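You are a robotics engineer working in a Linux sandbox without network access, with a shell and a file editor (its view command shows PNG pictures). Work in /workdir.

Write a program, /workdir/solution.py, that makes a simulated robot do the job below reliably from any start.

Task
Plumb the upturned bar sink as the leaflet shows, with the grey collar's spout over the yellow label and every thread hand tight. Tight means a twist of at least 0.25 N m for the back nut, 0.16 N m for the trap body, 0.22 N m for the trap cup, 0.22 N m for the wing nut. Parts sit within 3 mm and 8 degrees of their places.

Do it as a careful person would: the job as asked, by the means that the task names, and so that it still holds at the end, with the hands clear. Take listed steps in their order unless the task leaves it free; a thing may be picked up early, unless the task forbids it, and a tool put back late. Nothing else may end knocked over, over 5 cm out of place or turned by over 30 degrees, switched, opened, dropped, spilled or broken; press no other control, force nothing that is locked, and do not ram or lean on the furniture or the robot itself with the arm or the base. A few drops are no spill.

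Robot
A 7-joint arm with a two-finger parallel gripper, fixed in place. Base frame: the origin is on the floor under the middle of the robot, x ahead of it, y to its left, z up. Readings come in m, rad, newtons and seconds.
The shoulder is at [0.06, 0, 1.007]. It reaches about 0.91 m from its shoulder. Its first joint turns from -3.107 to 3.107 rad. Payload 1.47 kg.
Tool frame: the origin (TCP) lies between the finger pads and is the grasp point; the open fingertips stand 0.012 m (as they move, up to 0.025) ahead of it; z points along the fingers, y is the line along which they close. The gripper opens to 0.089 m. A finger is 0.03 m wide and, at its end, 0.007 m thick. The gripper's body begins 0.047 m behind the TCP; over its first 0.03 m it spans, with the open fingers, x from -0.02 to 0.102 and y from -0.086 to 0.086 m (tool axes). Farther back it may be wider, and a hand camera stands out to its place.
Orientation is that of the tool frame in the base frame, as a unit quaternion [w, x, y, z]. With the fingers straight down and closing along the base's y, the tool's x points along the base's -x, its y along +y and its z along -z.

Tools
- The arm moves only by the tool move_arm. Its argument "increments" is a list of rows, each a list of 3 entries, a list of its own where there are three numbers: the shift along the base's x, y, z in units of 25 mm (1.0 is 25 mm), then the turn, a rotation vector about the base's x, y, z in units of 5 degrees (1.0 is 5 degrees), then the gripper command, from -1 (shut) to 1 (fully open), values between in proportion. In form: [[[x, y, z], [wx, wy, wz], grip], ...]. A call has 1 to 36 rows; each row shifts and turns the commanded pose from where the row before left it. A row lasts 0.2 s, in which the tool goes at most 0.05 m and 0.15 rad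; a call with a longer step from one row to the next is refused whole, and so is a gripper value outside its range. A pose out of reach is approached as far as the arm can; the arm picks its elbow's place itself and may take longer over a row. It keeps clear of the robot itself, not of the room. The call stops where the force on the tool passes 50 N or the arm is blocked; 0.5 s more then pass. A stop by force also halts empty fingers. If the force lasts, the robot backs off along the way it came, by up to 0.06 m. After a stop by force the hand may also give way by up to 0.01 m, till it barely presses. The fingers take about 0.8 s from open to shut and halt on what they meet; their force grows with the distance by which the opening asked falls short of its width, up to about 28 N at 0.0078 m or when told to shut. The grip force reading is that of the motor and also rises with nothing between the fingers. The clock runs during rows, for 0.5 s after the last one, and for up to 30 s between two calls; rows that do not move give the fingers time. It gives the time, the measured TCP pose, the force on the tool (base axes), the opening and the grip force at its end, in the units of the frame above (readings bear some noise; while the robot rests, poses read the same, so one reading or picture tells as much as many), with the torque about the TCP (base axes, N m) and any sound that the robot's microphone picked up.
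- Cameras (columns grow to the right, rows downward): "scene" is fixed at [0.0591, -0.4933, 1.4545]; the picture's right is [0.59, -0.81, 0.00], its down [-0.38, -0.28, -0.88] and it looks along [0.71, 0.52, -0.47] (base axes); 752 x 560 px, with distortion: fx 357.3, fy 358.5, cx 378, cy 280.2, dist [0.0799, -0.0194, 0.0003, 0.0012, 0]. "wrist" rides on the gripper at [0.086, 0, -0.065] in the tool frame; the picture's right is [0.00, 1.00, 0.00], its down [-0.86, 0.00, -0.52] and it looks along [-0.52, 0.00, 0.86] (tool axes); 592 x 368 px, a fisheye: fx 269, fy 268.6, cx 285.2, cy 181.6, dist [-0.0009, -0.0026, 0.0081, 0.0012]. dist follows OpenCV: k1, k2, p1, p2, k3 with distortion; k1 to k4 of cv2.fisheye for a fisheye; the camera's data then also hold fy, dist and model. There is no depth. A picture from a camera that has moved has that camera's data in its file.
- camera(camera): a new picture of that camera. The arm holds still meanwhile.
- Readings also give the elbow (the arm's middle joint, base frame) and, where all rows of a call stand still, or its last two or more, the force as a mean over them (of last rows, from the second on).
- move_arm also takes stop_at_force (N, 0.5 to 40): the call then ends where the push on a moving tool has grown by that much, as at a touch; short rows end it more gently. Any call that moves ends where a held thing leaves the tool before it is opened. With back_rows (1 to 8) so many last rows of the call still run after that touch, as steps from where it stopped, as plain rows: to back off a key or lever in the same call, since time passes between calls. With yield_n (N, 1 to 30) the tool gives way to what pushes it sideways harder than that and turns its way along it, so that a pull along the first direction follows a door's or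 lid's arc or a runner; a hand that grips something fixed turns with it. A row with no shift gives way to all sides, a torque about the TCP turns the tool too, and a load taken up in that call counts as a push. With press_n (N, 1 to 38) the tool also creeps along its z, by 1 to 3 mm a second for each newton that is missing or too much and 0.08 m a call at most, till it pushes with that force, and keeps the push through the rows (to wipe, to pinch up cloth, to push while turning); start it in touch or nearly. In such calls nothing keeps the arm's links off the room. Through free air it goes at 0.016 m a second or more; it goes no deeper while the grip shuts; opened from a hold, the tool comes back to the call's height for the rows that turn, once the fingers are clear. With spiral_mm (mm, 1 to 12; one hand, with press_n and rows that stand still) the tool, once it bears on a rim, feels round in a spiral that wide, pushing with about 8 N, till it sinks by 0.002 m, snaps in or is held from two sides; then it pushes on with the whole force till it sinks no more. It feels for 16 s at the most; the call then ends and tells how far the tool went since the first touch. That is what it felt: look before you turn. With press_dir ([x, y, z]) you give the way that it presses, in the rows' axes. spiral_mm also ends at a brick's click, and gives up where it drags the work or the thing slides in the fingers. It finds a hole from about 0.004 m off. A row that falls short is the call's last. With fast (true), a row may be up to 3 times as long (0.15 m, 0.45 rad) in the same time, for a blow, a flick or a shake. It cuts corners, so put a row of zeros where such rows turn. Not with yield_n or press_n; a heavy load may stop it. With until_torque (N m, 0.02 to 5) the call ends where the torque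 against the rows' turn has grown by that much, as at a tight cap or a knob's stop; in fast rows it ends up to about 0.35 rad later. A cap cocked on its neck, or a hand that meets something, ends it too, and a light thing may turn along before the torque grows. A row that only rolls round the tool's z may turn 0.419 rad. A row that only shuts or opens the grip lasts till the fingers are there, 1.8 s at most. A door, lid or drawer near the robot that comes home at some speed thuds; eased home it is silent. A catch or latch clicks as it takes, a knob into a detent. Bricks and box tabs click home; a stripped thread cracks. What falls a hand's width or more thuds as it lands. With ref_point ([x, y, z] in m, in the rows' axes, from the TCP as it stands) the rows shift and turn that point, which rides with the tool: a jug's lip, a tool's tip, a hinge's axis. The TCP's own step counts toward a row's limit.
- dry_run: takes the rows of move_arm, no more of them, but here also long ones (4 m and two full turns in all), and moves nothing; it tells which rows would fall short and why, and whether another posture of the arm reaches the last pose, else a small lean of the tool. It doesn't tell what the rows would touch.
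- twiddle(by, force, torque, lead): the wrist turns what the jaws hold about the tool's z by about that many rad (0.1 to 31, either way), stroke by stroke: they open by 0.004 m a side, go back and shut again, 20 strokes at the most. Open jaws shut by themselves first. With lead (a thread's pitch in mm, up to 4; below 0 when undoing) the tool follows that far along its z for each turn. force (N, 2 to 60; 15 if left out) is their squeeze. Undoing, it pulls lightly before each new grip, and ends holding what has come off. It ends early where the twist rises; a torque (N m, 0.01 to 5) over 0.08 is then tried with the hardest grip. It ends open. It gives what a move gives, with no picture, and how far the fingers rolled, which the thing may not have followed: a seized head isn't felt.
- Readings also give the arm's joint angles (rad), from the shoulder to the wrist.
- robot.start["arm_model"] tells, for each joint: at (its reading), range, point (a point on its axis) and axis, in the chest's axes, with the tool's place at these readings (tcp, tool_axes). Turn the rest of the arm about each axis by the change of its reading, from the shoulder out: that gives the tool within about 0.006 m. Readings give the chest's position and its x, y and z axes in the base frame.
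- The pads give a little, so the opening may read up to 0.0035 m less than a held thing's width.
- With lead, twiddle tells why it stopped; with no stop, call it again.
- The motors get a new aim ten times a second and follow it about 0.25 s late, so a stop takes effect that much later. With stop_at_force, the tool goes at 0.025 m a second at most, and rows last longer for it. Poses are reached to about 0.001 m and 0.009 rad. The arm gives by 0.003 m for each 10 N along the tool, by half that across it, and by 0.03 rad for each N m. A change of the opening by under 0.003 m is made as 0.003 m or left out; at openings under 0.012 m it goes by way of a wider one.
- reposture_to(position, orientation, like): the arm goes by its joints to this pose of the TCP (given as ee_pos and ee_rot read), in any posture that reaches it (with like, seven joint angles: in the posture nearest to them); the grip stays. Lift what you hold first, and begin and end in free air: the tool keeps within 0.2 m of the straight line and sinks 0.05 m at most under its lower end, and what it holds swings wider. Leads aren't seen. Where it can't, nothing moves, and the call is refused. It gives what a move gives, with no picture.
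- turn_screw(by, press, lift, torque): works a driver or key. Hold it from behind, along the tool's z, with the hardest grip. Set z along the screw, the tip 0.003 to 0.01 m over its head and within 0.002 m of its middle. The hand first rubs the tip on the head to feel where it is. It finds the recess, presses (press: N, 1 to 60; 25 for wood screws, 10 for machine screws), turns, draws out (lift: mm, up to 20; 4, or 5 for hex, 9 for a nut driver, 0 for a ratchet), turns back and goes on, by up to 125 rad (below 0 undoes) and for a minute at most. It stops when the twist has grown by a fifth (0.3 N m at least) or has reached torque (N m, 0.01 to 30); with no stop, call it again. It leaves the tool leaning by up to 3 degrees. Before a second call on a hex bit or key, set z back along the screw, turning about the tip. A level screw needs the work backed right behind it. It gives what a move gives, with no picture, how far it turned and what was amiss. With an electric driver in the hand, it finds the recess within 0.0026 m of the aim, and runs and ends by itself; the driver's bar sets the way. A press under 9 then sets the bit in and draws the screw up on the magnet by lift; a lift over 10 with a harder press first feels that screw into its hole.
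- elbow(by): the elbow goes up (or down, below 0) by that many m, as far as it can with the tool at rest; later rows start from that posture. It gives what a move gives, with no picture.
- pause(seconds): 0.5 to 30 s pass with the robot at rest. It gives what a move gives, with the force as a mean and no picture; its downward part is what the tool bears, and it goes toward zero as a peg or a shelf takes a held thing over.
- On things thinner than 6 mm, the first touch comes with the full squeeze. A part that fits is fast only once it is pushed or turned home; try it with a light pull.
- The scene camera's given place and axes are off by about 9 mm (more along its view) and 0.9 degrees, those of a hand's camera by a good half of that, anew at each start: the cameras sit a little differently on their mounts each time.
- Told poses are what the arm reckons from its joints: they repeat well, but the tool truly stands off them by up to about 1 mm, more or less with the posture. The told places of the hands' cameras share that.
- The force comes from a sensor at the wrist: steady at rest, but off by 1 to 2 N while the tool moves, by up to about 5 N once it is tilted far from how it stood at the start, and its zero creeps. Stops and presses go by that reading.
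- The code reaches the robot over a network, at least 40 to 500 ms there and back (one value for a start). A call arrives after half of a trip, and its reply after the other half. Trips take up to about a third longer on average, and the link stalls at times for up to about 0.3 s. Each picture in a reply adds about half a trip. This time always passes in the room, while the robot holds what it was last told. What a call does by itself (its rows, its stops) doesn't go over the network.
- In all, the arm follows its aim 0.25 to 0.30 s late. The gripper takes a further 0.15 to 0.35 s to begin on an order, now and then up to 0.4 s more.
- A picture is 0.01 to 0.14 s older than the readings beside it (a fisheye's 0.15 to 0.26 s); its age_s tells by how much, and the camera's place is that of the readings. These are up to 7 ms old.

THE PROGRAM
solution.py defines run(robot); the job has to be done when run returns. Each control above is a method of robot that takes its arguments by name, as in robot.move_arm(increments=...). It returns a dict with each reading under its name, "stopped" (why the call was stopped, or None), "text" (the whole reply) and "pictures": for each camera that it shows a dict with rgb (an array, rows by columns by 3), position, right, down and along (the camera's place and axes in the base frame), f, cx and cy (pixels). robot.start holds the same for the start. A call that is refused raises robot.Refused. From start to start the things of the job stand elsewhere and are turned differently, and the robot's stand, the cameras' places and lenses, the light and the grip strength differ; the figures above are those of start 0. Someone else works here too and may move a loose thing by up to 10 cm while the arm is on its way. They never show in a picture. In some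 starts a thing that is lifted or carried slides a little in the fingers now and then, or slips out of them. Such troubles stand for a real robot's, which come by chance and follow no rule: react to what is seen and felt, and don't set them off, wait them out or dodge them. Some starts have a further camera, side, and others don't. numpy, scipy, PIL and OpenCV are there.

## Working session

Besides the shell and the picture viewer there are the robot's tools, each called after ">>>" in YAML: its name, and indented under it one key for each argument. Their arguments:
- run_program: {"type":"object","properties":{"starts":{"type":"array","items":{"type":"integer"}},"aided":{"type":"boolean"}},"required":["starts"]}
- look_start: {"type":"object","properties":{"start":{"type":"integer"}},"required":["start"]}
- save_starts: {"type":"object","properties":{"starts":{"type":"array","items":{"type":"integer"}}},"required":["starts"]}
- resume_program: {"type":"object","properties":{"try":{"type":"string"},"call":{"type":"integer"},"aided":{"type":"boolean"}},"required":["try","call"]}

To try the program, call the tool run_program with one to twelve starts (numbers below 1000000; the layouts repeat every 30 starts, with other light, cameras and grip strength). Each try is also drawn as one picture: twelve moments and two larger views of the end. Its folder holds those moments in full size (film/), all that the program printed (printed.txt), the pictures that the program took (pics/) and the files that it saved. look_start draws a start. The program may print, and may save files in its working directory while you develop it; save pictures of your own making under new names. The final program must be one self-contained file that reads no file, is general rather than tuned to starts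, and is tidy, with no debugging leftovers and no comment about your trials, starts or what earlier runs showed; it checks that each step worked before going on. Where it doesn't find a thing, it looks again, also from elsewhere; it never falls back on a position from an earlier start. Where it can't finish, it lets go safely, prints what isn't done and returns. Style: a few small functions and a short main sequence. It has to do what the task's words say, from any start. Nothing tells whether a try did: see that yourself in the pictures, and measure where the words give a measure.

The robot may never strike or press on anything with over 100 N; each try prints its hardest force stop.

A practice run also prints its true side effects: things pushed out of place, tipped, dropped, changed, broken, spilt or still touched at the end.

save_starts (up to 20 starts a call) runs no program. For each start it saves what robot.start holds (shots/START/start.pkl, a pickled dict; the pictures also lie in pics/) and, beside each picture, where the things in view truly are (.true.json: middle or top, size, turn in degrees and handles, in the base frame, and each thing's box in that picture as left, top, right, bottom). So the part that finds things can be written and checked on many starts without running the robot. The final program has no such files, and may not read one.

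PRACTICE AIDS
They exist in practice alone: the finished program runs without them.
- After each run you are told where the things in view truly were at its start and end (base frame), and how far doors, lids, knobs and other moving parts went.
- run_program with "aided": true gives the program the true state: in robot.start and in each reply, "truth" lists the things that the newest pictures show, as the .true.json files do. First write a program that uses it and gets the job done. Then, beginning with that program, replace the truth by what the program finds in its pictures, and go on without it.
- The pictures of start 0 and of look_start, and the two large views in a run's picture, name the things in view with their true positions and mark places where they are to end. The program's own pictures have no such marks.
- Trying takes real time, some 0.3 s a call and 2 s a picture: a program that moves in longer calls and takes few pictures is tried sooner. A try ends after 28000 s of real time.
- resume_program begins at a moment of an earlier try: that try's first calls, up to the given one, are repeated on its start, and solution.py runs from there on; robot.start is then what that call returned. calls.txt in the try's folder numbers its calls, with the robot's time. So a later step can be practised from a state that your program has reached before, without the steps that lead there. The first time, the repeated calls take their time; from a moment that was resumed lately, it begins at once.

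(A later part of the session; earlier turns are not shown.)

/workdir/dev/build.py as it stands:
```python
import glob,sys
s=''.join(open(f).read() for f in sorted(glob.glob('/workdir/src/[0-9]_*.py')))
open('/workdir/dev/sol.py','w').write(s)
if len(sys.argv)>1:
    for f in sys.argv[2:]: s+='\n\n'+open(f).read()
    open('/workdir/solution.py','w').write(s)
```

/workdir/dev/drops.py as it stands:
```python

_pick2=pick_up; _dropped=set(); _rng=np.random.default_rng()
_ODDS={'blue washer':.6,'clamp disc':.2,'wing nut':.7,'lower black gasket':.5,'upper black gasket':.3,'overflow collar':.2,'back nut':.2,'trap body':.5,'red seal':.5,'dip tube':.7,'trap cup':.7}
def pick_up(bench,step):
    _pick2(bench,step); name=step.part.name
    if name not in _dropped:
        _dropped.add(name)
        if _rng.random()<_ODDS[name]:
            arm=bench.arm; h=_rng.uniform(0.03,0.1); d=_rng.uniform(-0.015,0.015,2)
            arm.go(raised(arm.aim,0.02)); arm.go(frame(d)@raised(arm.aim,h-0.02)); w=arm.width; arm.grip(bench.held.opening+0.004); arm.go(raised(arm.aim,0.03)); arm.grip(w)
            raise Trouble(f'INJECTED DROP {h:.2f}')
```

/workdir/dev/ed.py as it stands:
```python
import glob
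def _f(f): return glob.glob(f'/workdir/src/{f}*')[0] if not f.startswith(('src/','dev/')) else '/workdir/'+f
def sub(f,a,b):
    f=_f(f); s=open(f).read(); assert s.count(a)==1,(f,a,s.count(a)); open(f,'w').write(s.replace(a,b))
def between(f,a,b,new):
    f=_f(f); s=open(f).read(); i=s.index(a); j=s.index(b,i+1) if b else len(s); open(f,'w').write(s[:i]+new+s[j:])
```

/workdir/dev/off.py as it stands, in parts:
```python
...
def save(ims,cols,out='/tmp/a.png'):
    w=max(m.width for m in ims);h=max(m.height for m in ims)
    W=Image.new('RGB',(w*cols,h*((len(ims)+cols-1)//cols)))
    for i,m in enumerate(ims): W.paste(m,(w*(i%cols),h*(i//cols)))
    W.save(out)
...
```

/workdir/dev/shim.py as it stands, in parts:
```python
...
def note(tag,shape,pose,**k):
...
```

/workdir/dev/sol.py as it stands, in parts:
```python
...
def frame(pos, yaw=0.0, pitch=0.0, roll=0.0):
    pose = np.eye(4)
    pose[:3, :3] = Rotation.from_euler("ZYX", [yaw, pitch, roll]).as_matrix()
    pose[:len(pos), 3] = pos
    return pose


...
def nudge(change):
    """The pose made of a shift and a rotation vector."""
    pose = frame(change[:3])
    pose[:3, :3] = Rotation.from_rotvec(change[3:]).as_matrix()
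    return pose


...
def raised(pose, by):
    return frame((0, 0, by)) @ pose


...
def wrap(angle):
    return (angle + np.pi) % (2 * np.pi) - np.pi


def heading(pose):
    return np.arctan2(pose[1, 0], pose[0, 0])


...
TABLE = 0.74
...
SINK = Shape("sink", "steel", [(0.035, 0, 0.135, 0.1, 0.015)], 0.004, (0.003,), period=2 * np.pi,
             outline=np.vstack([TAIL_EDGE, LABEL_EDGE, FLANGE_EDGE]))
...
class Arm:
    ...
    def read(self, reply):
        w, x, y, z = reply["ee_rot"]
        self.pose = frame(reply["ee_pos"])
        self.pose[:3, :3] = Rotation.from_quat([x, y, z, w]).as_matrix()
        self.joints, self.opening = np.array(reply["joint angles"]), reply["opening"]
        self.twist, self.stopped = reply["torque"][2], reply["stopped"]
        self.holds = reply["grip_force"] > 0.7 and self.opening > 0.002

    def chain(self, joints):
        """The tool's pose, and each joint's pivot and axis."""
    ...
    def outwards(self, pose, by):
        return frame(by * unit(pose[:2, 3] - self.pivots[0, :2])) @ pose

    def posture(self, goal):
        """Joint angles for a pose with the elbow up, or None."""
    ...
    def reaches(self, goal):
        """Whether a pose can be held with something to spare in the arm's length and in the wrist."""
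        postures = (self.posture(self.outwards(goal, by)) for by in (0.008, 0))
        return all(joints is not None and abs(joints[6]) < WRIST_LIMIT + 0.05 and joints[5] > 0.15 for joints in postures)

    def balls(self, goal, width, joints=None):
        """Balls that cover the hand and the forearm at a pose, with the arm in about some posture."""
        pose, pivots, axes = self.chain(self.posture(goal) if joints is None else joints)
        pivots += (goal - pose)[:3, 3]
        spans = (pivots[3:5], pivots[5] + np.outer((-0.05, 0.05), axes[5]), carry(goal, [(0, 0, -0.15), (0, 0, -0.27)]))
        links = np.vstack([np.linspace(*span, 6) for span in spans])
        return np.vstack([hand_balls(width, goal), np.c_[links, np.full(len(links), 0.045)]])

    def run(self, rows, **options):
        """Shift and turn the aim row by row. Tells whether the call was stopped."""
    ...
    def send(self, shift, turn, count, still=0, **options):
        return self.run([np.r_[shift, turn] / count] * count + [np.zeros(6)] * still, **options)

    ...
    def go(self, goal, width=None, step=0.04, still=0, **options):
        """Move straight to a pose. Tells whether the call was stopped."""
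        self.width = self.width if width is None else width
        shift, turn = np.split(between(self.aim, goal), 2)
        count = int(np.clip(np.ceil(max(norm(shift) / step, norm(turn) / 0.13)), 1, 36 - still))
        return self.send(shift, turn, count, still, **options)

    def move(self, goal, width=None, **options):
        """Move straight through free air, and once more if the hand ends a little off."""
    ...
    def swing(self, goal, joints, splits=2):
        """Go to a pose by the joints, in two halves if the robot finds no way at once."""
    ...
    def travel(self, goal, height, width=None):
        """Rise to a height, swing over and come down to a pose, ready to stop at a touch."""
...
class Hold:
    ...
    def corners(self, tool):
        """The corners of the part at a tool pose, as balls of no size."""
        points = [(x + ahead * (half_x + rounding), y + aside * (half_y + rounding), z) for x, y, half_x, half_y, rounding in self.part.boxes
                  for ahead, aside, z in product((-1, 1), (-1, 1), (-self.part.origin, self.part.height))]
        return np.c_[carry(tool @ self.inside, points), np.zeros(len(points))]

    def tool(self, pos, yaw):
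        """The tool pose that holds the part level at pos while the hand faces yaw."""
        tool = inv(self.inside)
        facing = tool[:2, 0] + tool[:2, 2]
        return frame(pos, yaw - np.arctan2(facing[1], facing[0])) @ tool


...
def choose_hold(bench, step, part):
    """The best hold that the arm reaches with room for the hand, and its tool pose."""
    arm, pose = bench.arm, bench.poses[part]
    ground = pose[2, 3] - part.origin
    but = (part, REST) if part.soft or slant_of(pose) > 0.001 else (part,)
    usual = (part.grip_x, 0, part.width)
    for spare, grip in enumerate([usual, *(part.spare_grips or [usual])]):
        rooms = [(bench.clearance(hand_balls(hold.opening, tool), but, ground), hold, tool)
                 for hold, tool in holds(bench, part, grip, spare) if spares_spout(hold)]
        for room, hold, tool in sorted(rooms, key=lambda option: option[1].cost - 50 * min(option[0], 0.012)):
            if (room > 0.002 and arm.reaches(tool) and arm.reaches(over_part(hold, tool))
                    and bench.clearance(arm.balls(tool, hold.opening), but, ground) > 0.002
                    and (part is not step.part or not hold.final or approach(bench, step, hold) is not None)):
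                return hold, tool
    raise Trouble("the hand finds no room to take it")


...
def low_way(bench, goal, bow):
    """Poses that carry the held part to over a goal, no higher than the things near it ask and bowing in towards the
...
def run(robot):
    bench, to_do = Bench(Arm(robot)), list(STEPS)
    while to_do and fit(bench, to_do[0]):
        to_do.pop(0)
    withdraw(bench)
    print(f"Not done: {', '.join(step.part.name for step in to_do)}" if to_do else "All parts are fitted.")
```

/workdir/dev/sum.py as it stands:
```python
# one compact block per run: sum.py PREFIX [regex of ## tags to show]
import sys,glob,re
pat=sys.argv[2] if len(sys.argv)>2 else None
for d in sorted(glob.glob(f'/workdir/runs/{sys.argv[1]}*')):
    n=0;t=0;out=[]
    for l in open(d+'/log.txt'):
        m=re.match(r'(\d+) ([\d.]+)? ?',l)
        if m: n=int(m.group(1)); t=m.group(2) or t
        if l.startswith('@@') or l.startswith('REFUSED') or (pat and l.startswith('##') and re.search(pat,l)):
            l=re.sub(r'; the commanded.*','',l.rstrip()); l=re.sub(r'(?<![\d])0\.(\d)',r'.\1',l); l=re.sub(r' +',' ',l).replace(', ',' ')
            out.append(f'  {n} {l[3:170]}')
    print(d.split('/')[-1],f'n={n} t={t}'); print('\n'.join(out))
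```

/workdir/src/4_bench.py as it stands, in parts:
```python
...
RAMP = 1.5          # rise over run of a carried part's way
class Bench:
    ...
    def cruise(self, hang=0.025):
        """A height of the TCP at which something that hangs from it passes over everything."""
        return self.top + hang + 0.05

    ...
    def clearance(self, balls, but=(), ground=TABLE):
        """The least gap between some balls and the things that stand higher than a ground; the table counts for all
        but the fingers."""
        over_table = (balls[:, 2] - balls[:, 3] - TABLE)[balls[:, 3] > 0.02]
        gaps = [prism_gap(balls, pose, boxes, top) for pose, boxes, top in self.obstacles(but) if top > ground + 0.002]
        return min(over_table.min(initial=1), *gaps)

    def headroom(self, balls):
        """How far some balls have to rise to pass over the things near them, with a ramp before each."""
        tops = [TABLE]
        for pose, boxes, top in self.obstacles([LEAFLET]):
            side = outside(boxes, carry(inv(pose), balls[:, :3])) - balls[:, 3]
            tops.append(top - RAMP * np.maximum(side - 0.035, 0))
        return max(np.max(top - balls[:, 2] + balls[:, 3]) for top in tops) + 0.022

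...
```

```bash
cd /workdir/dev; cp -r ../src /tmp/src_042; cat > p.py <<'E'
from ed import *
between('3_',"    def posture(self, goal):","        for _ in range(40):",'''    def posture(self, goal, joints=None):
        """Joint angles for a pose, near to some others or else with the elbow up, or None."""
        if joints is None:
            bearing = self.bearing(goal[:3, 3])
            side = np.sign(np.sin(np.arctan2(goal[1, 2], goal[0, 2]) - bearing))
            joints = np.array([bearing, 0.3, 0, 1.5, 0, 1, wrap(bearing - heading(goal))] if goal[2, 2] < -0.3 else
                              [bearing - 0.5 * side, 0.6, 0, 2.1, 1.6 * side, 1.6, -2.8 * side])
''')
between('3_',"    def run(self, rows","    def go(",'''    def send(self, shift, turn, count, still=0, **options):
        """Shift and turn the aim in some equal rows, then stand still for some. Tells whether the call was stopped."""
        grip = float(np.clip(self.width / 0.0444 - 1, -1, 1))
        row = [(np.divide(shift, count) / 0.025).tolist(), (np.degrees(turn) / count / 5).tolist(), grip]
        self.read(self.robot.move_arm(increments=[row] * count + [[[0, 0, 0], [0, 0, 0], grip]] * still, **options))
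        if self.stopped or "press_n" in options:
            self.aim = self.pose
        else:
            self.aim = frame(self.aim[:3, 3]) @ nudge(np.r_[shift, turn]) @ frame(-self.aim[:3, 3]) @ self.aim
        return bool(self.stopped)

''')
between('5_',"def low_way","def parking",'''def low_way(bench, goal, bow):
    """Poses and postures that carry the held part to over a goal, no higher than the things near it ask and bowing in
    towards the robot by some way, or None if the arm cannot go like that."""
    arm, hold, way = bench.arm, bench.held, []
    shift, turns = (goal - arm.aim)[:3, 3] * (1, 1, 0), arm.posture(goal) - arm.joints
    legs = int(max((norm(shift) + 2 * bow) / 0.08, (norm(turns[4:]) + abs(turns[0])) / 0.5)) + 1
    for share in np.linspace(0, 1, 4 * legs + 1):
        joints = arm.joints + share * turns
        pose = arm.chain(joints)[0]
        pose[:3, 3] = arm.aim[:3, 3] + share * shift
        pose = arm.outwards(pose, -bow * np.sin(np.pi * share))
        rise = bench.headroom(np.vstack([arm.balls(pose, hold.width, joints), hold.corners(pose)]))
        pose = raised(pose, max(rise, (goal - pose)[2, 3] - RAMP * (1 - share) * norm(shift)))
        way.append((pose, arm.posture(pose, joints)))
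        if way[-1][1] is None or bench.clearance(arm.balls(pose, hold.width, way[-1][1])) < 0.002:
            return None
    return way[::4]


def bring(bench, *goals):
    """Take the hand to the last of some poses: low if it carries a part, else high and by way of them all."""
    arm, hold = bench.arm, bench.held
    way = hold and next(filter(None, (low_way(bench, goals[-1], bow) for bow in (0, 0.1, 0.2))), None)
    note("way", SINK, goals[-1], low=[round(p[2, 3], 3) for p, _ in (way or [])], j=arm.joints)
    if way:
        arm.go(way[0][0], step=0.025)
        for pose, joints in way[1:]:
            arm.swing(pose, joints)
        note("way", SINK, goals[-1], j=arm.joints - arm.posture(goals[-1]))
        arm.move(goals[-1], stop_at_force=8)
    else:
        for goal in goals:
            arm.travel(goal, bench.cruise(hold.hang if hold else 0.025))


''')
between('dev/t19.py',"            if w:","            else: o.append",'''            if w:
                J=[x[1] for x in w]; w=[x[0] for x in w]
                z=np.array([x[2,3] for x in w])-tool[2,3]; pts=np.array([tool[:3,3]]+[x[:3,3] for x in w]); L=np.cumsum(norm(np.diff(pts,axis=0),axis=1))
                room=1
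                for ja,jb in zip(J,J[1:]):
                    for f in np.linspace(0,1,7):
                        j=ja+f*(jb-ja); P=arm.chain(j)[0]; C=h.corners(P); room=min(room,b.clearance(np.vstack([arm.balls(P,h.width,j),C])),C[:,2].min()-TABLE)
                dj=abs(np.diff(J,axis=0)).max(); bad=(f'!room{room*1000:.0f}' if room<0.012 else '')+(f'!dj{dj:.1f}' if dj>0.7 else '')+('!end' if abs(J[-1]-arm.posture(w[-1])).max()>0.1 else '')
                o.append(f"{p.name.split()[-1][:3]}{'' if done else '*'}:{len(w)-1},{100*z.max():.0f}{bad}")
''')
E
python3 p.py; python3 build.py;  (python3 t19.py $(seq 0 14) > /tmp/a.txt &  python3 t19.py $(seq 15 29) > /tmp/b.txt; wait); cat /tmp/a.txt /tmp/b.txt | cut -c1-260
```

```text
0 was:3,17 dis:6,18 nut:7,18 gas:6,19 col:5,20 gas:5,19 nut*:4,4 nut:3,20 bod*:3,10 bod*:5,8 bod:9,20 sea:5,24 tub:3,26 cup:4,29 6
1 was:7,17 dis:5,18 nut:7,18 gas:4,19 col*:9,12 col:7,20 gas:3,19 nut*:6,12 nut:3,20 bod*:9,11 bod:5,20 sea:4,24 tub:3,26 cup*:3,5 cup:5,29 9
2 was:2,17 dis:5,18 nut:5,18 gas:5,19 col*:2,5 col:7,20 gas:4,19 nut:5,20 bod*:6,10 bod:8,20 sea:5,24 tub:3,26 cup:3,29 6
3 was:6,17 dis:4,18 nut:6,18 gas:4,19 col*:5,9 col:6,20 gas:4,19 nut:2,20 bod*:6,9 bod:6,20 sea:4,24 tub:4,26 cup:5,29 6
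4 was:6,17 dis:4,18 nut*:7,9 nut:7,18 gas:4,19 col*:2,5 col:5,20 gas:3,19 nut*:5,12 nut:3,20 bod*:11,11 bod:5,20 sea:4,24 tub:4,26 cup:5,29 7
5 was:7,17 dis:4,18 nut:3,18 gas:5,19 col:8,20 gas:4,19 nut*:4,7 nut:4,20 bod*:8,8 bod:5,20 sea:5,24 tub:4,26 cup:4,29 6
6 was:2,17 dis:6,18 nut:3,18 gas:5,19 col*:4,5 col:6,20 gas:4,19 nut:4,20 bod*:7,8 bod:9,20 sea:5,24 tub:4,26 cup:3,29 6
7 was:4,17 dis:5,18 nut:4,18 gas:4,19 col*:4,5 col:9,20 gas:3,19 nut:5,20 bod*:11,9 bod:6,20 sea:4,24 tub:3,26 cup:6,29 6
8 was:10,17 dis:7,18 nut:5,18 gas:4,19 col:8,20 gas:3,19 nut*:4,5 nut:5,20 bod*:8,11 bod:6,20 sea:4,24 tub:5,26 cup:4,29 6
9 was:4,17 dis:6,18 nut:6,18 gas:4,19 col*:4,5 col:4,20 gas:3,19 nut:5,20 bod*:7,9 bod:5,20 sea:4,24 tub:5,26 cup:4,29 6
10 was:5,17 dis:6,18 nut:6,18 gas:4,19 col:3,20 gas:4,19 nut*:4,5 nut:6,20 bod*:7,10 bod:6,20 sea:4,24 tub:3,26 cup:5,29 6
11 was:7,17 dis:5,18 nut:9,18 gas:4,19 col:4,20 gas:3,19 nut*:7,12 nut:5,20 bod*:8,11 bod:5,20 sea:4,24 tub:4,26 cup:5,29 6
12 was:7,17 dis:4,18 nut*:9,8 nut:7,18 gas:4,19 col:3,20 gas:3,19 nut:4,20 bod*:8,10 bod:5,20 sea:4,24 tub:4,26 cup:5,29 5
13 was:4,17 dis:5,18 nut:5,18 gas:4,19 col*:3,5 col:9,20 gas:3,19 nut*:3,5 nut:6,20 bod*:11,13 bod:8,20 sea:5,24 tub:5,26 cup:5,29 7
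14 was:7,17 dis:5,18 nut:6,18 gas:4,19 col*:6,9 col:5,20 gas:3,19 nut*:3,9 nut:4,20 bod*:5,14 bod:6,20 sea:4,24 tub:6,26 cup:4,29 9
15 was:7,17 dis:4,18 nut:7,18 gas:4,19 col*:6,12 col:3,20 gas:3,19 nut*:5,5 nut:6,20 bod*:5,8 bod:6,20 sea:4,24 tub:3,26 cup:5,29 7
16 was:6,17 dis:4,18 nut:7,18 gas:5,19 col:3,20 gas:4,19 nut*:4,7 nut:4,20 bod*:10,8 bod:6,20 sea:5,24 tub:4,26 cup:6,29 6
17 was:5,17 dis:8,18 nut:4,18 gas:5,19 col:6,20 gas:4,19 nut*:3,5 nut:5,20 bod*:8,16 bod:6,20 sea:4,24 tub:4,26 cup:3,29 6
18 was:7,17 dis:5,18 nut*:1,5 nut:7,18 gas:4,19 col*:5,5 col:6,20 gas:3,19 nut*:10,16 nut:5,20 bod*:9,11 bod:5,20 sea:4,24 tub*:4,5 tub:5,26 cup:7,29 10
19 was:3,17 dis:3,18 nut:5,18 gas:5,19 col*:6,12 col:4,20 gas:4,19 nut*:8,18 nut:4,20 bod*:9,9 bod:5,20 sea:5,24 tub:3,26 cup:5,29 8
20 was:7,17 dis:6,18 nut*:4,9 nut:7,18 gas:4,19 col*:5,8 col:4,20 gas:3,19 nut*:10,14 nut:5,20 bod*:7,8 bod:5,20 sea:4,24 tub:4,26 cup:4,29 9
21 was:4,17 dis:5,18 nut:3,18 gas:4,19 col*:8,5 col:7,20 gas:3,19 nut*:3,5 nut:5,20 bod*:9,11 bod:6,20 sea:4,24 tub*:3,5 tub:4,26 cup:6,29 11
22 was:9,17 dis:7,18 nut:5,18 gas:4,19 col*:8,18 col:8,20 gas:3,19 nut*:10,18 nut:5,20 bod*:6,9 bod:10,20 sea:5,24 tub:5,26 cup:3,29 9
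23 was:7,17 dis:5,18 nut:2,18 gas:4,19 col:7,20 gas:3,19 nut:4,20 bod*:11,10 bod:4,20 sea:4,24 tub:6,26 cup:4,29 5
24 was:7,17 dis:4,18 nut:8,18 gas:4,19 col*:5,8 col:3,20 gas:3,19 nut*:4,5 nut:4,20 bod*:11,11 bod:6,20 sea:4,24 tub:5,26 cup:5,29 8
25 was:7,17 dis:5,18 nut:2,18 gas:4,19 col*:7,10 col:7,20 gas:3,19 nut*:8,12 nut:6,20 bod*:13,8 bod:5,20 sea:4,24 tub:4,26 cup:3,29 8
26 was:6,17 dis:5,18 nut:3,18 gas:5,19 col*:8,10 col:5,20 gas:4,19 nut*:7,9 nut:6,20 bod*:7,8 bod:6,20 sea:4,24 tub:4,26 cup:6,29 9
27 dis:5,18 nut:6,18 gas:4,19 col*:13,17!room-8 col:7,20 gas:3,19 nut*:5,5 nut:5,20 bod*:13,8 bod:6,20 sea:4,24 tub:3,26 cup:4,29 9
28 was:6,17 dis:5,18 nut:5,18 gas:5,19 col*:6,8 col:6,20 gas:4,19 nut*:6,12 nut:4,20 bod*:12,8 bod:6,20 sea:5,24 tub:3,26 cup*:3,5 cup:5,29 8
29 was:7,17 dis:4,18 nut:3,18 gas:4,19 col*:5,5 col:9,20 gas:3,19 nut*:4,8 nut:4,20 bod*:14,11 bod:6,20 sea:4,24 tub:4,26 cup:5,29 9
```

```bash
cd /workdir/dev; cat > p.py <<'E'
from ed import *
sub('5_',"np.linspace(0, 1, 4 * legs + 1)","np.linspace(0, 1, legs + 1)")
sub('5_','''        if way[-1][1] is None or bench.clearance(arm.balls(pose, hold.width, way[-1][1])) < 0.002:
            return None
    return way[::4]
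''','''        if way[-1][1] is None:
            return None
    passing = [joints for start, end in zip(way, way[1:]) for joints in np.linspace(start[1], end[1], 5)]
    return way if all(bench.clearance(arm.balls(arm.chain(joints)[0], hold.width, joints)) > 0.002 for joints in passing) else None
''')
sub('5_','''    usual = (part.grip_x, 0, part.width)
    for spare, grip in enumerate([usual, *(part.spare_grips or [usual])]):
''','''    usual = (part.grip_x, 0, part.width)
    for margin, (spare, grip) in product((0.002, -0.006), enumerate([usual, *(part.spare_grips or [usual])])):
''')
sub('5_','if (room > 0.002 and arm.reaches(tool)','if (room > margin and arm.reaches(tool)')
sub('5_','but, ground) > 0.002\n','but, ground) > margin\n')
E
python3 p.py; python3 build.py;  (python3 t19.py $(seq 0 14) > /tmp/a.txt &  python3 t19.py $(seq 15 29) > /tmp/b.txt; wait); cat /tmp/a.txt /tmp/b.txt | grep -E "FAIL|HIGH|!|^27" | cut -c1-260; cd ..; python3 dev/build.py x dev/shim.py dev/drops.py
```

```text
18 was:7,17 dis:5,18 nut*:1,5 nut:7,18 gas:4,19 col*:5,5 col:6,20 gas:3,19 nut*:7,9!room2 nut:5,20 bod*:9,11 bod:5,20 sea:4,24 tub*:4,5 tub:5,26 cup:7,29 10
27 dis:5,18 nut:6,18 gas:4,19 col*:13,17!room-8 col:7,20 gas:3,19 nut*:5,5 nut:5,20 bod*:13,8 bod:6,20 sea:4,24 tub:3,26 cup:4,29 8
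```

```bash
cd /workdir/dev; cat > p.py <<'E'
from ed import *
between('5_',"def low_way","def bring",'''def low_way(bench, goal, bow):
    """Poses and postures that carry the held part to over a goal, no higher than the things near it ask and bowing in
    towards the robot by some way, or None if the arm cannot go like that."""
    arm, hold, way = bench.arm, bench.held, []

    def balls(pose, joints):
        return np.vstack([arm.balls(pose, hold.width, joints), hold.corners(pose)])

    shift, turns = (goal - arm.aim)[:3, 3] * (1, 1, 0), arm.posture(goal) - arm.joints
    for share in np.linspace(0, 1, int(max((norm(shift) + 2 * bow) / 0.08, (norm(turns[4:]) + abs(turns[0])) / 0.5)) + 2):
        joints = arm.joints + share * turns
        pose = arm.chain(joints)[0]
        pose[:3, 3] = arm.aim[:3, 3] + share * shift
        pose = arm.outwards(pose, -bow * np.sin(np.pi * share))
        pose = raised(pose, max(bench.headroom(balls(pose, joints)), (goal - pose)[2, 3] - RAMP * (1 - share) * norm(shift)))
        way.append((pose, arm.posture(pose, joints)))
        if way[-1][1] is None:
            return None
    passing = [joints for start, end in zip(way, way[1:]) for joints in np.linspace(start[1], end[1], 5)]
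    return way if all(bench.clearance(balls(arm.chain(joints)[0], joints)) > 0.002 for joints in passing) else None


''')
E
python3 p.py; python3 build.py; python3 t19.py 17 18 27; cd ..; python3 dev/build.py x dev/shim.py dev/drops.py
```

```text
17 was:5,17 dis:8,18 nut:4,18 gas:5,19 col:6,20 gas:4,19 nut*:3,5 nut:5,20 bod*:8,16 bod:6,20 sea:4,24 tub:4,26 cup:3,29 6
18 was:7,17 dis:5,18 nut*:1,5 nut:7,18 gas:4,19 col*:5,5 col:6,20 gas:3,19 nut*:7,9!room2 nut:5,20 bod*:9,11 bod:5,20 sea:4,24 tub*:4,5 tub:5,26 cup:7,29 9
27 dis:5,18 nut:6,18 gas:4,19 col*:HIGH col:7,20 gas:3,19 nut*:5,5 nut:5,20 bod*:13,8 bod:6,20 sea:4,24 tub:3,26 cup:4,29 8
```

```bash
cd /workdir/dev; cat > p.py <<'E'
from ed import *
sub('5_',"-bow * np.sin(np.pi * share))","-2 * bow * np.sqrt(share * (1 - share)))")
E
python3 p.py; python3 build.py; python3 t19.py 17 18 27; cd ..; python3 dev/build.py x dev/shim.py dev/drops.py
```

```text
17 was:5,17 dis:8,18 nut:4,18 gas:5,19 col:6,20 gas:4,19 nut*:3,5 nut:5,20 bod*:8,16 bod:6,20 sea:4,24 tub:4,26 cup:3,29 5
18 was:7,17 dis:5,18 nut*:1,5 nut:7,18 gas:4,19 col*:5,5 col:6,20 gas:3,19 nut*:7,9!room2 nut:5,20 bod*:9,11 bod:5,20 sea:4,24 tub*:4,5 tub:5,26 cup:7,29 10
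27 dis:5,18 nut:6,18 gas:4,19 col*:13,17!room-2!dj0.9 col:7,20 gas:3,19 nut*:5,5 nut:5,20 bod*:13,8 bod:6,20 sea:4,24 tub:3,26 cup:4,29 9
```

```bash
cd /workdir; sed -i 's/np.linspace(start\[1\], end\[1\], 5)/np.linspace(start[1], end[1], 8)/' src/5_pick.py; python3 dev/build.py x dev/shim.py dev/drops.py
```

```text
(no output)
```

>>> run_program:
  starts: [240,241,242,243,244,245]
  aided: true

```text
start 240: the program ran to its end; ended at 2360 s after 1168 calls; force stops 0; side effects: none; picture: runs/043_start240/film.png
truly, at the start (base frame, m): bar sink middle [0.669, 0.109, 0.818], turned 85.0 degrees; black gasket middle [0.462, 0.439, 0.758], turned -86.0 degrees; overflow collar middle [0.688, 0.331, 0.749], turned -160.0 degrees; black gasket middle [0.467, 0.363, 0.758], turned -86.0 degrees; dip tube middle [0.599, -0.135, 0.777], turned 4.0 degrees; red seal middle [0.537, 0.445, 0.758], turned -86.0 degrees; blue washer middle [0.543, 0.369, 0.758], turned -86.0 degrees; clamp disc middle [0.66, -0.232, 0.744], turned -144.0 degrees; back nut middle [0.677, 0.454, 0.746], turned 168.0 degrees; trap body middle [0.706, -0.113, 0.765], turned 11.0 degrees; trap cup middle [0.507, -0.146, 0.768], turned 95.0 degrees; wing nut middle [0.483, -0.233, 0.75], turned 23.0 degrees
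truly, at the end (base frame, m): bar sink middle [0.669, 0.109, 0.818], turned 85.0 degrees; black gasket middle [0.666, 0.074, 0.865], turned -134.0 degrees; overflow collar middle [0.665, 0.06, 0.854], turned 85.0 degrees; black gasket middle [0.667, 0.074, 0.842], turned -120.0 degrees; dip tube middle [0.599, -0.135, 0.777], turned 4.0 degrees; red seal middle [0.538, 0.445, 0.758], turned -86.0 degrees; blue washer middle [0.678, 0.219, 0.746], turned -96.0 degrees; clamp disc middle [0.678, 0.218, 0.752], turned -19.0 degrees; back nut middle [0.666, 0.074, 0.874], turned 75.0 degrees; trap body middle [0.694, -0.202, 0.784], turned -48.0 degrees; trap cup middle [0.507, -0.146, 0.768], turned 95.0 degrees; wing nut middle [0.677, 0.219, 0.767], turned -75.0 degrees; waste leaflet middle [0.971, 0.126, 0.873], turned -104.0 degrees
blue washer: INJECTED DROP 0.06
wing nut: INJECTED DROP 0.05
lower black gasket: INJECTED DROP 0.04
overflow collar: a move was stopped (the held thing left the tool; the commanded pose is now the measured one)
upper black gasket: INJECTED DROP 0.04
trap body: INJECTED DROP 0.09
trap body: it is not where it was seen
trap body: it is not where it was seen
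trap body: the sink is not where it was seen
trap body: the sink is not where it was seen
trap body: the sink is not where it was seen
trap body: the sink is not where it was seen
trap body: the sink is not where it was seen
Not done: trap body, red seal, dip tube, trap cup

start 241: the program ran to its end; ended at 1938 s after 948 calls; force stops 0; side effects: none; picture: runs/043_start241/film.png
truly, at the start (base frame, m): bar sink middle [0.474, 0.238, 0.818], turned -89.0 degrees; black gasket middle [0.402, 0.537, 0.758], turned -91.0 degrees; overflow collar middle [0.52, 0.653, 0.749], turned -38.0 degrees; black gasket middle [0.4, 0.461, 0.758], turned -91.0 degrees; dip tube middle [0.329, 0.042, 0.777], turned -28.0 degrees; red seal middle [0.478, 0.535, 0.758], turned -91.0 degrees; blue washer middle [0.476, 0.459, 0.758], turned -91.0 degrees; clamp disc middle [0.608, -0.094, 0.744], turned -147.0 degrees; back nut middle [0.41, 0.627, 0.746], turned -99.0 degrees; trap body middle [0.653, 0.155, 0.765], turned -93.0 degrees; trap cup middle [0.782, 0.008, 0.768], turned 150.0 degrees; wing nut middle [0.479, -0.048, 0.75], turned 82.0 degrees
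truly, at the end (base frame, m): bar sink middle [0.474, 0.238, 0.818], turned -89.0 degrees; black gasket middle [0.474, 0.273, 0.865], turned -103.0 degrees; overflow collar middle [0.473, 0.287, 0.854], turned -88.0 degrees; black gasket middle [0.474, 0.273, 0.842], turned -101.0 degrees; dip tube middle [0.329, 0.042, 0.777], turned -28.0 degrees; red seal middle [0.477, 0.535, 0.758], turned -92.0 degrees; blue washer middle [0.476, 0.128, 0.746], turned 98.0 degrees; clamp disc middle [0.477, 0.128, 0.752], turned 134.0 degrees; back nut middle [0.473, 0.273, 0.874], turned 164.0 degrees; trap body middle [0.634, 0.007, 0.784], turned -30.0 degrees; trap cup middle [0.782, 0.008, 0.768], turned 150.0 degrees; wing nut middle [0.477, 0.128, 0.767], turned -79.0 degrees
blue washer: INJECTED DROP 0.04
wing nut: INJECTED DROP 0.04
back nut: INJECTED DROP 0.07
trap body: INJECTED DROP 0.07
trap body: it is not where it was seen
trap body: it found no way there; nothing moved
trap body: it is not where it was seen
trap body: it is not on its place
trap body: it found no way there; nothing moved
trap body: it is not where it was seen
trap body: it found no way there; nothing moved
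Not done: trap body, red seal, dip tube, trap cup

start 242: the program ran to its end; ended at 1779 s after 983 calls; force stops 0; side effects: none; picture: runs/043_start242/film.png
truly, at the start (base frame, m): bar sink middle [0.501, 0.09, 0.818], turned 87.0 degrees; black gasket middle [0.408, 0.419, 0.758], turned -102.0 degrees; overflow collar middle [0.541, 0.532, 0.749], turned -22.0 degrees; black gasket middle [0.392, 0.345, 0.758], turned -102.0 degrees; dip tube middle [0.334, -0.092, 0.777], turned 163.0 degrees; red seal middle [0.482, 0.404, 0.758], turned -102.0 degrees; blue washer middle [0.467, 0.329, 0.758], turned -102.0 degrees; clamp disc middle [0.392, -0.16, 0.744], turned 9.0 degrees; back nut middle [0.575, 0.402, 0.746], turned -177.0 degrees; trap body middle [0.495, -0.285, 0.765], turned -48.0 degrees; trap cup middle [0.497, -0.154, 0.768], turned 141.0 degrees; wing nut middle [0.329, 0.22, 0.75], turned 54.0 degrees; seal rest middle [0.437, 0.374, 0.748], turned -102.0 degrees
truly, at the end (base frame, m): bar sink middle [0.501, 0.09, 0.818], turned 87.0 degrees; black gasket middle [0.499, 0.056, 0.865], turned -134.0 degrees; overflow collar middle [0.498, 0.042, 0.854], turned 86.0 degrees; black gasket middle [0.5, 0.055, 0.842], turned -136.0 degrees; dip tube middle [0.5, 0.056, 0.944], turned -176.0 degrees; red seal middle [0.499, 0.056, 0.942], turned -145.0 degrees; blue washer middle [0.506, 0.2, 0.746], turned -170.0 degrees; clamp disc middle [0.506, 0.2, 0.752], turned 157.0 degrees; back nut middle [0.499, 0.055, 0.874], turned 148.0 degrees; trap body middle [0.484, 0.055, 0.919], turned 92.0 degrees; trap cup middle [0.499, 0.055, 0.973], turned -40.0 degrees; wing nut middle [0.507, 0.2, 0.767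], turned 104.0 degrees; waste leaflet middle [0.772, 0.155, 0.873], turned -94.0 degrees
blue washer: INJECTED DROP 0.07
clamp disc: the fingers did not close on it
wing nut: INJECTED DROP 0.08
overflow collar: it sits askew in the fingers
dip tube: INJECTED DROP 0.09
trap cup: INJECTED DROP 0.09
All parts are fitted.

start 243: the program ran to its end; ended at 2013 s after 1058 calls; force stops 0; side effects: none; picture: runs/043_start243/film.png
truly, at the start (base frame, m): bar sink middle [0.527, 0.145, 0.818], turned -90.0 degrees; black gasket middle [0.437, 0.473, 0.758], turned -116.0 degrees; overflow collar middle [0.708, 0.349, 0.749], turned -48.0 degrees; black gasket middle [0.404, 0.405, 0.758], turned -116.0 degrees; dip tube middle [0.56, -0.072, 0.777], turned -10.0 degrees; red seal middle [0.505, 0.44, 0.758], turned -116.0 degrees; blue washer middle [0.473, 0.372, 0.758], turned -116.0 degrees; clamp disc middle [0.724, -0.095, 0.744], turned 132.0 degrees; back nut middle [0.35, 0.249, 0.746], turned 161.0 degrees; trap body middle [0.733, 0.086, 0.765], turned 14.0 degrees; trap cup middle [0.457, -0.198, 0.768], turned 111.0 degrees; wing nut middle [0.355, 0.078, 0.75], turned -19.0 degrees
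truly, at the end (base frame, m): bar sink middle [0.526, 0.147, 0.818], turned -91.0 degrees; black gasket middle [0.527, 0.182, 0.865], turned -1.0 degrees; overflow collar middle [0.526, 0.196, 0.854], turned -92.0 degrees; black gasket middle [0.527, 0.183, 0.842], turned -113.0 degrees; dip tube middle [0.526, 0.181, 0.944], turned 10.0 degrees; red seal middle [0.527, 0.181, 0.942], turned -123.0 degrees; blue washer middle [0.523, 0.037, 0.746], turned 105.0 degrees; clamp disc middle [0.524, 0.037, 0.752], turned 41.0 degrees; back nut middle [0.526, 0.182, 0.874], turned 32.0 degrees; trap body middle [0.542, 0.183, 0.919], turned -85.0 degrees; trap cup middle [0.526, 0.182, 0.973], turned 143.0 degrees; wing nut middle [0.524, 0.037, 0.767], turned 107.0 degrees
blue washer: INJECTED DROP 0.07
clamp disc: INJECTED DROP 0.09
wing nut: INJECTED DROP 0.04
lower black gasket: INJECTED DROP 0.08
upper black gasket: a move was stopped (the held thing left the tool; the commanded pose is now the measured one)
back nut: INJECTED DROP 0.04
dip tube: INJECTED DROP 0.04
trap cup: it is not where it was seen
All parts are fitted.

start 244: the program ran to its end; ended at 1831 s after 1087 calls; force stops 0; side effects: none; picture: runs/043_start244/film.png
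truly, at the start (base frame, m): bar sink middle [0.51, 0.199, 0.818], turned -88.0 degrees; black gasket middle [0.417, 0.498, 0.758], turned -97.0 degrees; overflow collar middle [0.457, 0.591, 0.749], turned -11.0 degrees; black gasket middle [0.408, 0.423, 0.758], turned -97.0 degrees; dip tube middle [0.637, -0.029, 0.777], turned -100.0 degrees; red seal middle [0.492, 0.49, 0.758], turned -97.0 degrees; blue washer middle [0.484, 0.414, 0.758], turned -97.0 degrees; clamp disc middle [0.69, 0.066, 0.744], turned -111.0 degrees; back nut middle [0.594, 0.494, 0.746], turned 178.0 degrees; trap body middle [0.472, -0.034, 0.765], turned 178.0 degrees; trap cup middle [0.374, -0.112, 0.768], turned -178.0 degrees; wing nut middle [0.586, -0.07, 0.75], turned 115.0 degrees; seal rest middle [0.45, 0.456, 0.748], turned -97.0 degrees
truly, at the end (base frame, m): bar sink middle [0.51, 0.203, 0.818], turned -88.0 degrees; black gasket middle [0.509, 0.238, 0.865], turned -108.0 degrees; overflow collar middle [0.507, 0.252, 0.854], turned -88.0 degrees; black gasket middle [0.509, 0.239, 0.842], turned -105.0 degrees; dip tube middle [0.509, 0.238, 0.944], turned -79.0 degrees; red seal middle [0.508, 0.238, 0.942], turned -120.0 degrees; clamp disc middle [0.515, 0.093, 0.752], turned 155.0 degrees; back nut middle [0.509, 0.238, 0.874], turned 99.0 degrees; trap body middle [0.524, 0.24, 0.919], turned -83.0 degrees; trap cup middle [0.509, 0.238, 0.973], turned -143.0 degrees; wing nut middle [0.515, 0.093, 0.767], turned -53.0 degrees; seal rest middle [0.45, 0.461, 0.748], turned -96.0 degrees
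blue washer: INJECTED DROP 0.04
blue washer: it does not go down over its place
blue washer: a move was stopped (the held thing left the tool; the commanded pose is now the measured one)
lower black gasket: a move was stopped (the held thing left the tool; the commanded pose is now the measured one)
overflow collar: INJECTED DROP 0.05
trap body: a move was stopped (the held thing left the tool; the commanded pose is now the measured one)
dip tube: INJECTED DROP 0.08
All parts are fitted.

start 245: the program ran to its end; ended at 2266 s after 1299 calls; force stops 0; side effects: none; picture: runs/043_start245/film.png
truly, at the start (base frame, m): bar sink middle [0.482, 0.12, 0.818], turned -90.0 degrees; black gasket middle [0.371, 0.468, 0.758], turned -86.0 degrees; overflow collar middle [0.555, 0.413, 0.749], turned 117.0 degrees; black gasket middle [0.377, 0.392, 0.758], turned -86.0 degrees; dip tube middle [0.681, 0.148, 0.777], turned 128.0 degrees; red seal middle [0.447, 0.474, 0.758], turned -86.0 degrees; blue washer middle [0.452, 0.398, 0.758], turned -86.0 degrees; clamp disc middle [0.649, -0.109, 0.744], turned -94.0 degrees; back nut middle [0.589, 0.547, 0.746], turned -132.0 degrees; trap body middle [0.507, -0.175, 0.765], turned -113.0 degrees; trap cup middle [0.353, -0.127, 0.768], turned -174.0 degrees; wing nut middle [0.324, 0.047, 0.75], turned -100.0 degrees
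truly, at the end (base frame, m): bar sink middle [0.483, 0.12, 0.818], turned -90.0 degrees; black gasket middle [0.483, 0.154, 0.865], turned -123.0 degrees; overflow collar middle [0.483, 0.168, 0.854], turned -88.0 degrees; black gasket middle [0.483, 0.155, 0.842], turned -119.0 degrees; dip tube middle [0.484, 0.155, 0.944], turned 100.0 degrees; red seal middle [0.483, 0.154, 0.942], turned -135.0 degrees; blue washer middle [0.483, 0.01, 0.746], turned 78.0 degrees; clamp disc middle [0.483, 0.009, 0.752], turned -165.0 degrees; back nut middle [0.483, 0.155, 0.874], turned 113.0 degrees; trap body middle [0.499, 0.155, 0.919], turned -89.0 degrees; trap cup middle [0.483, 0.155, 0.973], turned 22.0 degrees; wing nut middle [0.483, 0.01, 0.767], turned -77.0 degrees
clamp disc: INJECTED DROP 0.08
wing nut: INJECTED DROP 0.09
lower black gasket: INJECTED DROP 0.08
back nut: INJECTED DROP 0.05
red seal: INJECTED DROP 0.06
red seal: the fingers did not close on it
red seal: a move was stopped (the held thing left the tool; the commanded pose is now the measured one)
red seal: it slipped out of the fingers
dip tube: INJECTED DROP 0.10
trap cup: INJECTED DROP 0.08
All parts are fitted.
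```

```bash
cd /workdir/dev; python3 sum.py 043_start240 "(survey|locate|took) trap body" | tail -32 | cut -c1-230; python3 sum.py 043_start241 "(survey|locate|took) trap body" | tail -30 | cut -c1-230; cat show.py
```

```text
  989 survey trap body score=.26 form=3 at [ .948 -.089 .74 ] yaw -27.7 ERR [270.7 106.5 -44. ] -69.7 tilt 90
  989 survey trap body score=.24 form=0 at [ .489 -.113 .768] yaw -16.2 ERR [-188.3 82.5 -16. ] -58.2 tilt 90
  997 locate trap body score=.42 share=.15 slant=.0 form=1 all=[[.55 .12] [.42 .15] [.55 .11] [.48 .13] [.35 .15] [.35 .13]] at [ .5125 -.1434 .74 ] yaw -164.1 ERR [-164.9 5
  1001 trap body: the sink is not where it was seen
  1023 survey trap body score=.27 form=1 at [ .537 -.497 .74 ] yaw -4.8 ERR [-140.3 -301.5 -44. ] -46.8 tilt 90
  1029 locate trap body score=.02 share=.18 slant=.0 form=0 all=[[.02 .18] [.01 .17] [.02 .15] [.02 .16] [.0 .19] [.0 .17]] at [ .5391 -.5238 .768 ] yaw -149.4 ERR [-138.2 -3
  1029 survey trap body score=.24 form=5 at [.441 .766 .74 ] yaw 40.1 ERR [-236.3 961.5 -44. ] -1.9 tilt 90
  1039 locate trap body score=.1 share=.24 slant=.0 form=0 all=[[.1 .24] [.11 .17] [.11 .22] [.1 .24] [.05 .16] [.04 .14]] at [.424 .7687 .768 ] yaw -180.0 ERR [-253.4 964.2 
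  1039 survey trap body score=.23 form=1 at [ .519 -.11 .74 ] yaw .0 ERR [-158.3 85.5 -44. ] -42.0 tilt 90
  1046 locate trap body score=.6 share=.17 slant=.0 form=2 all=[[.61 .14] [.46 .17] [.6 .17] [.52 .11] [.27 .21] [.27 .11]] at [ .5023 -.1275 .768 ] yaw -81.6 ERR [-175. 67.9
  1046 survey trap body score=.22 form=1 at [.5872 .0673 .84 ] yaw -10.5 ERR [-90.1 262.7 56. ] -52.5 tilt 90
  1050 locate trap body score=.29 share=.31 slant=.0 form=2 all=[[.31 .29] [.23 .29] [.29 .31] [.28 .23] [.17 .26] [.17 .26]] at [.6102 .0757 .868 ] yaw -59.0 ERR [-67.1 271.
  1054 trap body: the sink is not where it was seen
  1076 survey trap body score=.25 form=1 at [ .729 -.05 .74 ] yaw 143.2 ERR [ 51.7 145.5 -44. ] 101.2 tilt 90
  1082 locate trap body score=.31 share=.34 slant=.0 form=0 all=[[.31 .34] [.4 .24] [.31 .24] [.3 .2] [.27 .21] [.27 .18]] at [ .7408 -.0026 .768 ] yaw -95.9 ERR [ 63.4 192.9
  1082 survey trap body score=.24 form=1 at [ .516 -.182 .74 ] yaw 177.6 ERR [-161.3 13.5 -44. ] 135.6 tilt 90
  1089 locate trap body score=.54 share=.2 slant=.0 form=5 all=[[.45 .14] [.5 .18] [.45 .19] [.54 .12] [.53 .17] [.54 .2]] at [ .5114 -.1591 .74 ] yaw -139.7 ERR [-165.9 36.4
  1089 survey trap body score=.22 form=2 at [.7042 .0102 .868 ] yaw -113.6 ERR [ 26.8 205.6 84. ] -155.6 tilt 90
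  1095 locate trap body score=.39 share=.31 slant=.0 form=2 all=[[.4 .26] [.41 .21] [.39 .31] [.41 .26] [.31 .27] [.32 .18]] at [.6834 .0278 .868 ] yaw 19.8 ERR [ 6.1 223.2 8
  1095 survey trap body score=.22 form=0 at [ .471 -.155 .768] yaw 57.3 ERR [-206.3 40.5 -16. ] 15.3 tilt 90
  1101 locate trap body score=.36 share=.18 slant=.0 form=4 all=[[.55 .1] [.42 .13] [.57 .12] [.48 .11] [.36 .18] [.36 .12]] at [ .5005 -.145 .74 ] yaw -136.1 ERR [-176.8 50.
  1105 trap body: the sink is not where it was seen
  1127 survey trap body score=.23 form=1 at [ .918 -.08 .74 ] yaw 57.3 ERR [240.7 115.5 -44. ] 15.3 tilt 90
  1127 survey trap body score=.23 form=2 at [ .879 -.071 .768] yaw 74.5 ERR [201.7 124.5 -16. ] 32.5 tilt 90
  1133 locate trap body score=.32 share=.27 slant=.0 form=0 all=[[.32 .27] [.33 .12] [.32 .25] [.35 .23] [.21 .23] [.21 .22]] at [ .8762 -.0576 .768 ] yaw 159.1 ERR [198.9 13
  1133 survey trap body score=.22 form=1 at [ .663 -.194 .74 ] yaw 34.4 ERR [-14.3 1.5 -44. ] -7.6 tilt 90
  1144 locate trap body score=.48 share=.36 slant=.0 form=0 all=[[.48 .36] [.43 .19] [.49 .32] [.54 .22] [.37 .24] [.37 .18]] at [ .6857 -.1817 .768 ] yaw -135.4 ERR [ 8.3 13
  1154 locate trap body score=.42 share=.31 slant=.0 form=1 all=[[.4 .25] [.42 .31] [.43 .19] [.52 .27] [.44 .22] [.44 .29]] at [ .7121 -.185 .74 ] yaw 125.3 ERR [ 34.8 10.5 
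  1154 survey trap body score=.22 form=3 at [.7253 .0402 .84 ] yaw -96.4 ERR [ 48. 235.6 56. ] -138.4 tilt 90
  1162 locate trap body score=.38 share=.35 slant=.0 form=3 all=[[.35 .29] [.33 .23] [.35 .23] [.38 .35] [.3 .23] [.3 .16]] at [.7089 .0394 .84 ] yaw 168.4 ERR [ 31.6 234.9 5
  1167 trap body: the sink is not where it was seen
  1168 Not done: trap body red seal dip tube trap cup
  800 trap body: it is not where it was seen
  823 survey trap body score=.31 form=3 at [.63 .001 .74 ] yaw -119.4 ERR [ 13.9 -7.1 -44. ] -179.4 tilt 90
  827 locate trap body score=.44 share=.24 slant=.0 form=3 all=[[.46 .22] [.38 .2] [.44 .22] [.44 .24] [.43 .19] [.43 .13]] at [ .6191 -.018 .74 ] yaw 69.9 ERR [ 2.9 -26.1 -
  827 survey trap body score=.3 form=1 at [ .612 -.023 .74 ] yaw 120.3 ERR [ -4.1 -31.1 -44. ] 60.3 tilt 90
  832 locate trap body score=.5 share=.3 slant=.0 form=0 all=[[.5 .3] [.42 .16] [.49 .17] [.47 .2] [.38 .16] [.38 .14]] at [.627 0. .768] yaw -118.7 ERR [ 10.9 -8.1 -16. ] -
  832 survey trap body score=.28 form=1 at [.615 .028 .74 ] yaw 74.5 ERR [ -1.1 19.9 -44. ] 14.5 tilt 90
  836 locate trap body score=.46 share=.22 slant=.0 form=0 all=[[.46 .22] [.4 .13] [.48 .17] [.48 .13] [.38 .14] [.38 .18]] at [ 6.219e-01 -3.000e-04 7.680e-01] yaw 149.0 ER
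  836 survey trap body score=.27 form=1 at [ .771 -.026 .74 ] yaw 143.2 ERR [154.9 -34.1 -44. ] 83.2 tilt 90
  842 locate trap body score=.33 share=.13 slant=.0 form=4 all=[[.59 .06] [.46 .1] [.59 .09] [.54 .09] [.33 .13] [.33 .11]] at [.7882 .0099 .74 ] yaw -32.2 ERR [172.1 1.9 -4
  855 trap body: it is not on its place
  877 survey trap body score=.35 form=1 at [ .288 -.092 .74 ] yaw -119.4 ERR [-328.1 -100.1 -44. ] -179.4 tilt 90
  880 locate trap body score=.15 share=.25 slant=.0 form=1 all=[[.15 .15] [.15 .25] [.15 .17] [.12 .16] [.13 .22] [.13 .17]] at [ .2763 -.1311 .74 ] yaw 5.9 ERR [-339.9 -139
  880 survey trap body score=.32 form=2 at [ .282 -.056 .768] yaw -153.7 ERR [-334.1 -64.1 -16. ] 146.3 tilt 90
  881 USED seek>hover>travel reposture_to it found no way there; nothing moved
  881 USED seek>hover>travel reposture_to it found no way there; nothing moved
  881 USED seek>hover>travel reposture_to it found no way there; nothing moved
  881 trap body: it found no way there; nothing moved
  903 survey trap body score=.53 form=0 at [ .285 -.05 .768] yaw 160.4 ERR [-331.1 -58.1 -16. ] 100.4 tilt 90
  906 locate trap body score=.02 share=.19 slant=.0 form=0 all=[[.02 .19] [.01 .13] [.02 .15] [.0 .25] [.0 .14] [.0 .16]] at [ .2388 -.0657 .768 ] yaw 25.2 ERR [-377.4 -73.7
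  906 trap body: it is not where it was seen
  928 survey trap body score=.32 form=2 at [.285 .022 .768] yaw -153.7 ERR [-331.1 13.9 -16. ] 146.3 tilt 90
  931 locate trap body score=.05 share=.31 slant=.0 form=1 all=[[.04 .16] [.05 .31] [.03 .17] [.03 .24] [.06 .22] [.06 .22]] at [.3325 .0483 .74 ] yaw 119.4 ERR [-283.6 40.3
  931 survey trap body score=.31 form=0 at [ .285 -.008 .768] yaw 154.7 ERR [-331.1 -16.1 -16. ] 94.7 tilt 90
  935 locate trap body score=.02 share=.16 slant=.0 form=2 all=[[.01 .17] [.01 .15] [.02 .16] [.0 .06] [.0 .09] [.0 .17]] at [ .2462 -.0201 .768 ] yaw 25.0 ERR [-369.9 -28.1
  935 survey trap body score=.28 form=2 at [ .282 -.167 .768] yaw 85.9 ERR [-334.1 -175.1 -16. ] 25.9 tilt 90
  936 USED seek>hover>travel reposture_to it found no way there; nothing moved
  937 USED seek>hover>travel reposture_to it found no way there; nothing moved
  938 USED seek>hover>travel reposture_to it found no way there; nothing moved
  938 trap body: it found no way there; nothing moved
  939 Not done: trap body red seal dip tube trap cup
# show.py RUN size n1 n2 ... : wrist pictures by call number (centre crop if size<368)
from off import *
M={m['n']:m for m in meta(sys.argv[1])}; ims=[]; k=float(sys.argv[2])
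for n in sys.argv[3:]:
    m=M[int(n)]; im=Image.open(m['file']).convert('RGB')
    if k>1: w=592/k/2;h=368/k/2; im=im.crop((296-w,190-h,296+w,190+h)).resize((592,368),Image.BICUBIC)
    ImageDraw.Draw(im).text((3,3),n+' '+m['who'],fill='yellow'); ims.append(im)
save(ims,min(len(ims),3 if len(ims)!=4 else 2))
```

```bash
cd /workdir/dev; python3 sum.py 043_start240 "(locate) trap body" | sed -n '6,14p' | cut -c1-200; python3 sum.py 043_start241 "(locate) trap body" | sed -n '4,10p' | cut -c1-200; python3 show.py 043_start240 1.6 1144 1154; cp /tmp/a.png /tmp/b.png; python3 show.py 043_start241 1.6 827 832; python3 -c "
from PIL import Image
a,b=Image.open('/tmp/a.png'),Image.open('/tmp/b.png'); c=Image.new('RGB',(a.width,a.height*2)); c.paste(b,(0,0)); c.paste(a,(0,a.height)); c.save('/tmp/a.png')"
```

```text
  542 upper black gasket: INJECTED DROP .04
  721 locate trap body score=.69 share=.63 slant=.0 form=0 all=[[.69 .63] [.54 .26] [.63 .26] [.62 .15] [.5 .24] [.5 .22]] at [ .6913 -.1251 .768 ] yaw 100.6 ERR [-.5 -1.2 3
  730 trap body: INJECTED DROP .09
  759 locate trap body score=.47 share=.44 slant=.0 form=4 all=[[.51 .29] [.53 .29] [.51 .33] [.52 .31] [.47 .44] [.47 .3]] at [ .702 -.0854 .74 ] yaw 176.9 ERR [-16.1 17. -
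  767 locate trap body score=.45 share=.42 slant=.0 form=4 all=[[.51 .28] [.52 .28] [.5 .34] [.51 .34] [.45 .42] [.45 .25]] at [ .7015 -.085 .74 ] yaw 176.9 ERR [-16.7 17.4 
  775 locate trap body score=.46 share=.34 slant=.0 form=4 all=[[.51 .25] [.54 .25] [.52 .27] [.5 .3] [.46 .34] [.46 .28]] at [ .7013 -.086 .74 ] yaw 177.7 ERR [-16.8 16.4 -
  775 trap body: it is not where it was seen
  805 locate trap body score=.26 share=.44 slant=.0 form=4 all=[[.39 .22] [.36 .32] [.37 .23] [.3 .34] [.26 .44] [.26 .32]] at [ .7006 -.0862 .74 ] yaw 178.0 ERR [-17.5 16.2
  813 locate trap body score=.45 share=.44 slant=.0 form=4 all=[[.51 .28] [.53 .29] [.5 .21] [.51 .31] [.45 .44] [.45 .25]] at [ .7016 -.0856 .74 ] yaw 176.8 ERR [-16.5 16.8
  491 back nut: INJECTED DROP .07
  629 locate trap body score=.51 share=.59 slant=.0 form=0 all=[[.51 .59] [.37 .19] [.46 .4] [.42 .26] [.31 .28] [.31 .2]] at [.6461 .1725 .768 ] yaw -4.5 ERR [.2 1.1 3. ] -
  639 trap body: INJECTED DROP .07
  668 locate trap body score=.27 share=.5 slant=.0 form=4 all=[[.44 .23] [.4 .23] [.46 .27] [.45 .27] [.27 .5] [.28 .27]] at [.6957 .1305 .74 ] yaw 70.3 ERR [ 19.6 10.3 -37.
  675 locate trap body score=.53 share=.35 slant=.0 form=4 all=[[.55 .29] [.57 .24] [.54 .28] [.54 .31] [.53 .35] [.54 .2]] at [.6973 .1292 .74 ] yaw 65.5 ERR [ 21.2 9. -37.
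  683 locate trap body score=.23 share=.5 slant=.0 form=4 all=[[.45 .35] [.36 .31] [.4 .29] [.46 .27] [.23 .5] [.24 .22]] at [.6977 .1295 .74 ] yaw 65.4 ERR [ 21.5 9.3 -37. 
  691 locate trap body score=.53 share=.42 slant=.0 form=4 all=[[.55 .25] [.57 .26] [.53 .28] [.56 .33] [.53 .42] [.54 .23]] at [.6977 .1294 .74 ] yaw 66.1 ERR [ 21.5 9.2 -3
```

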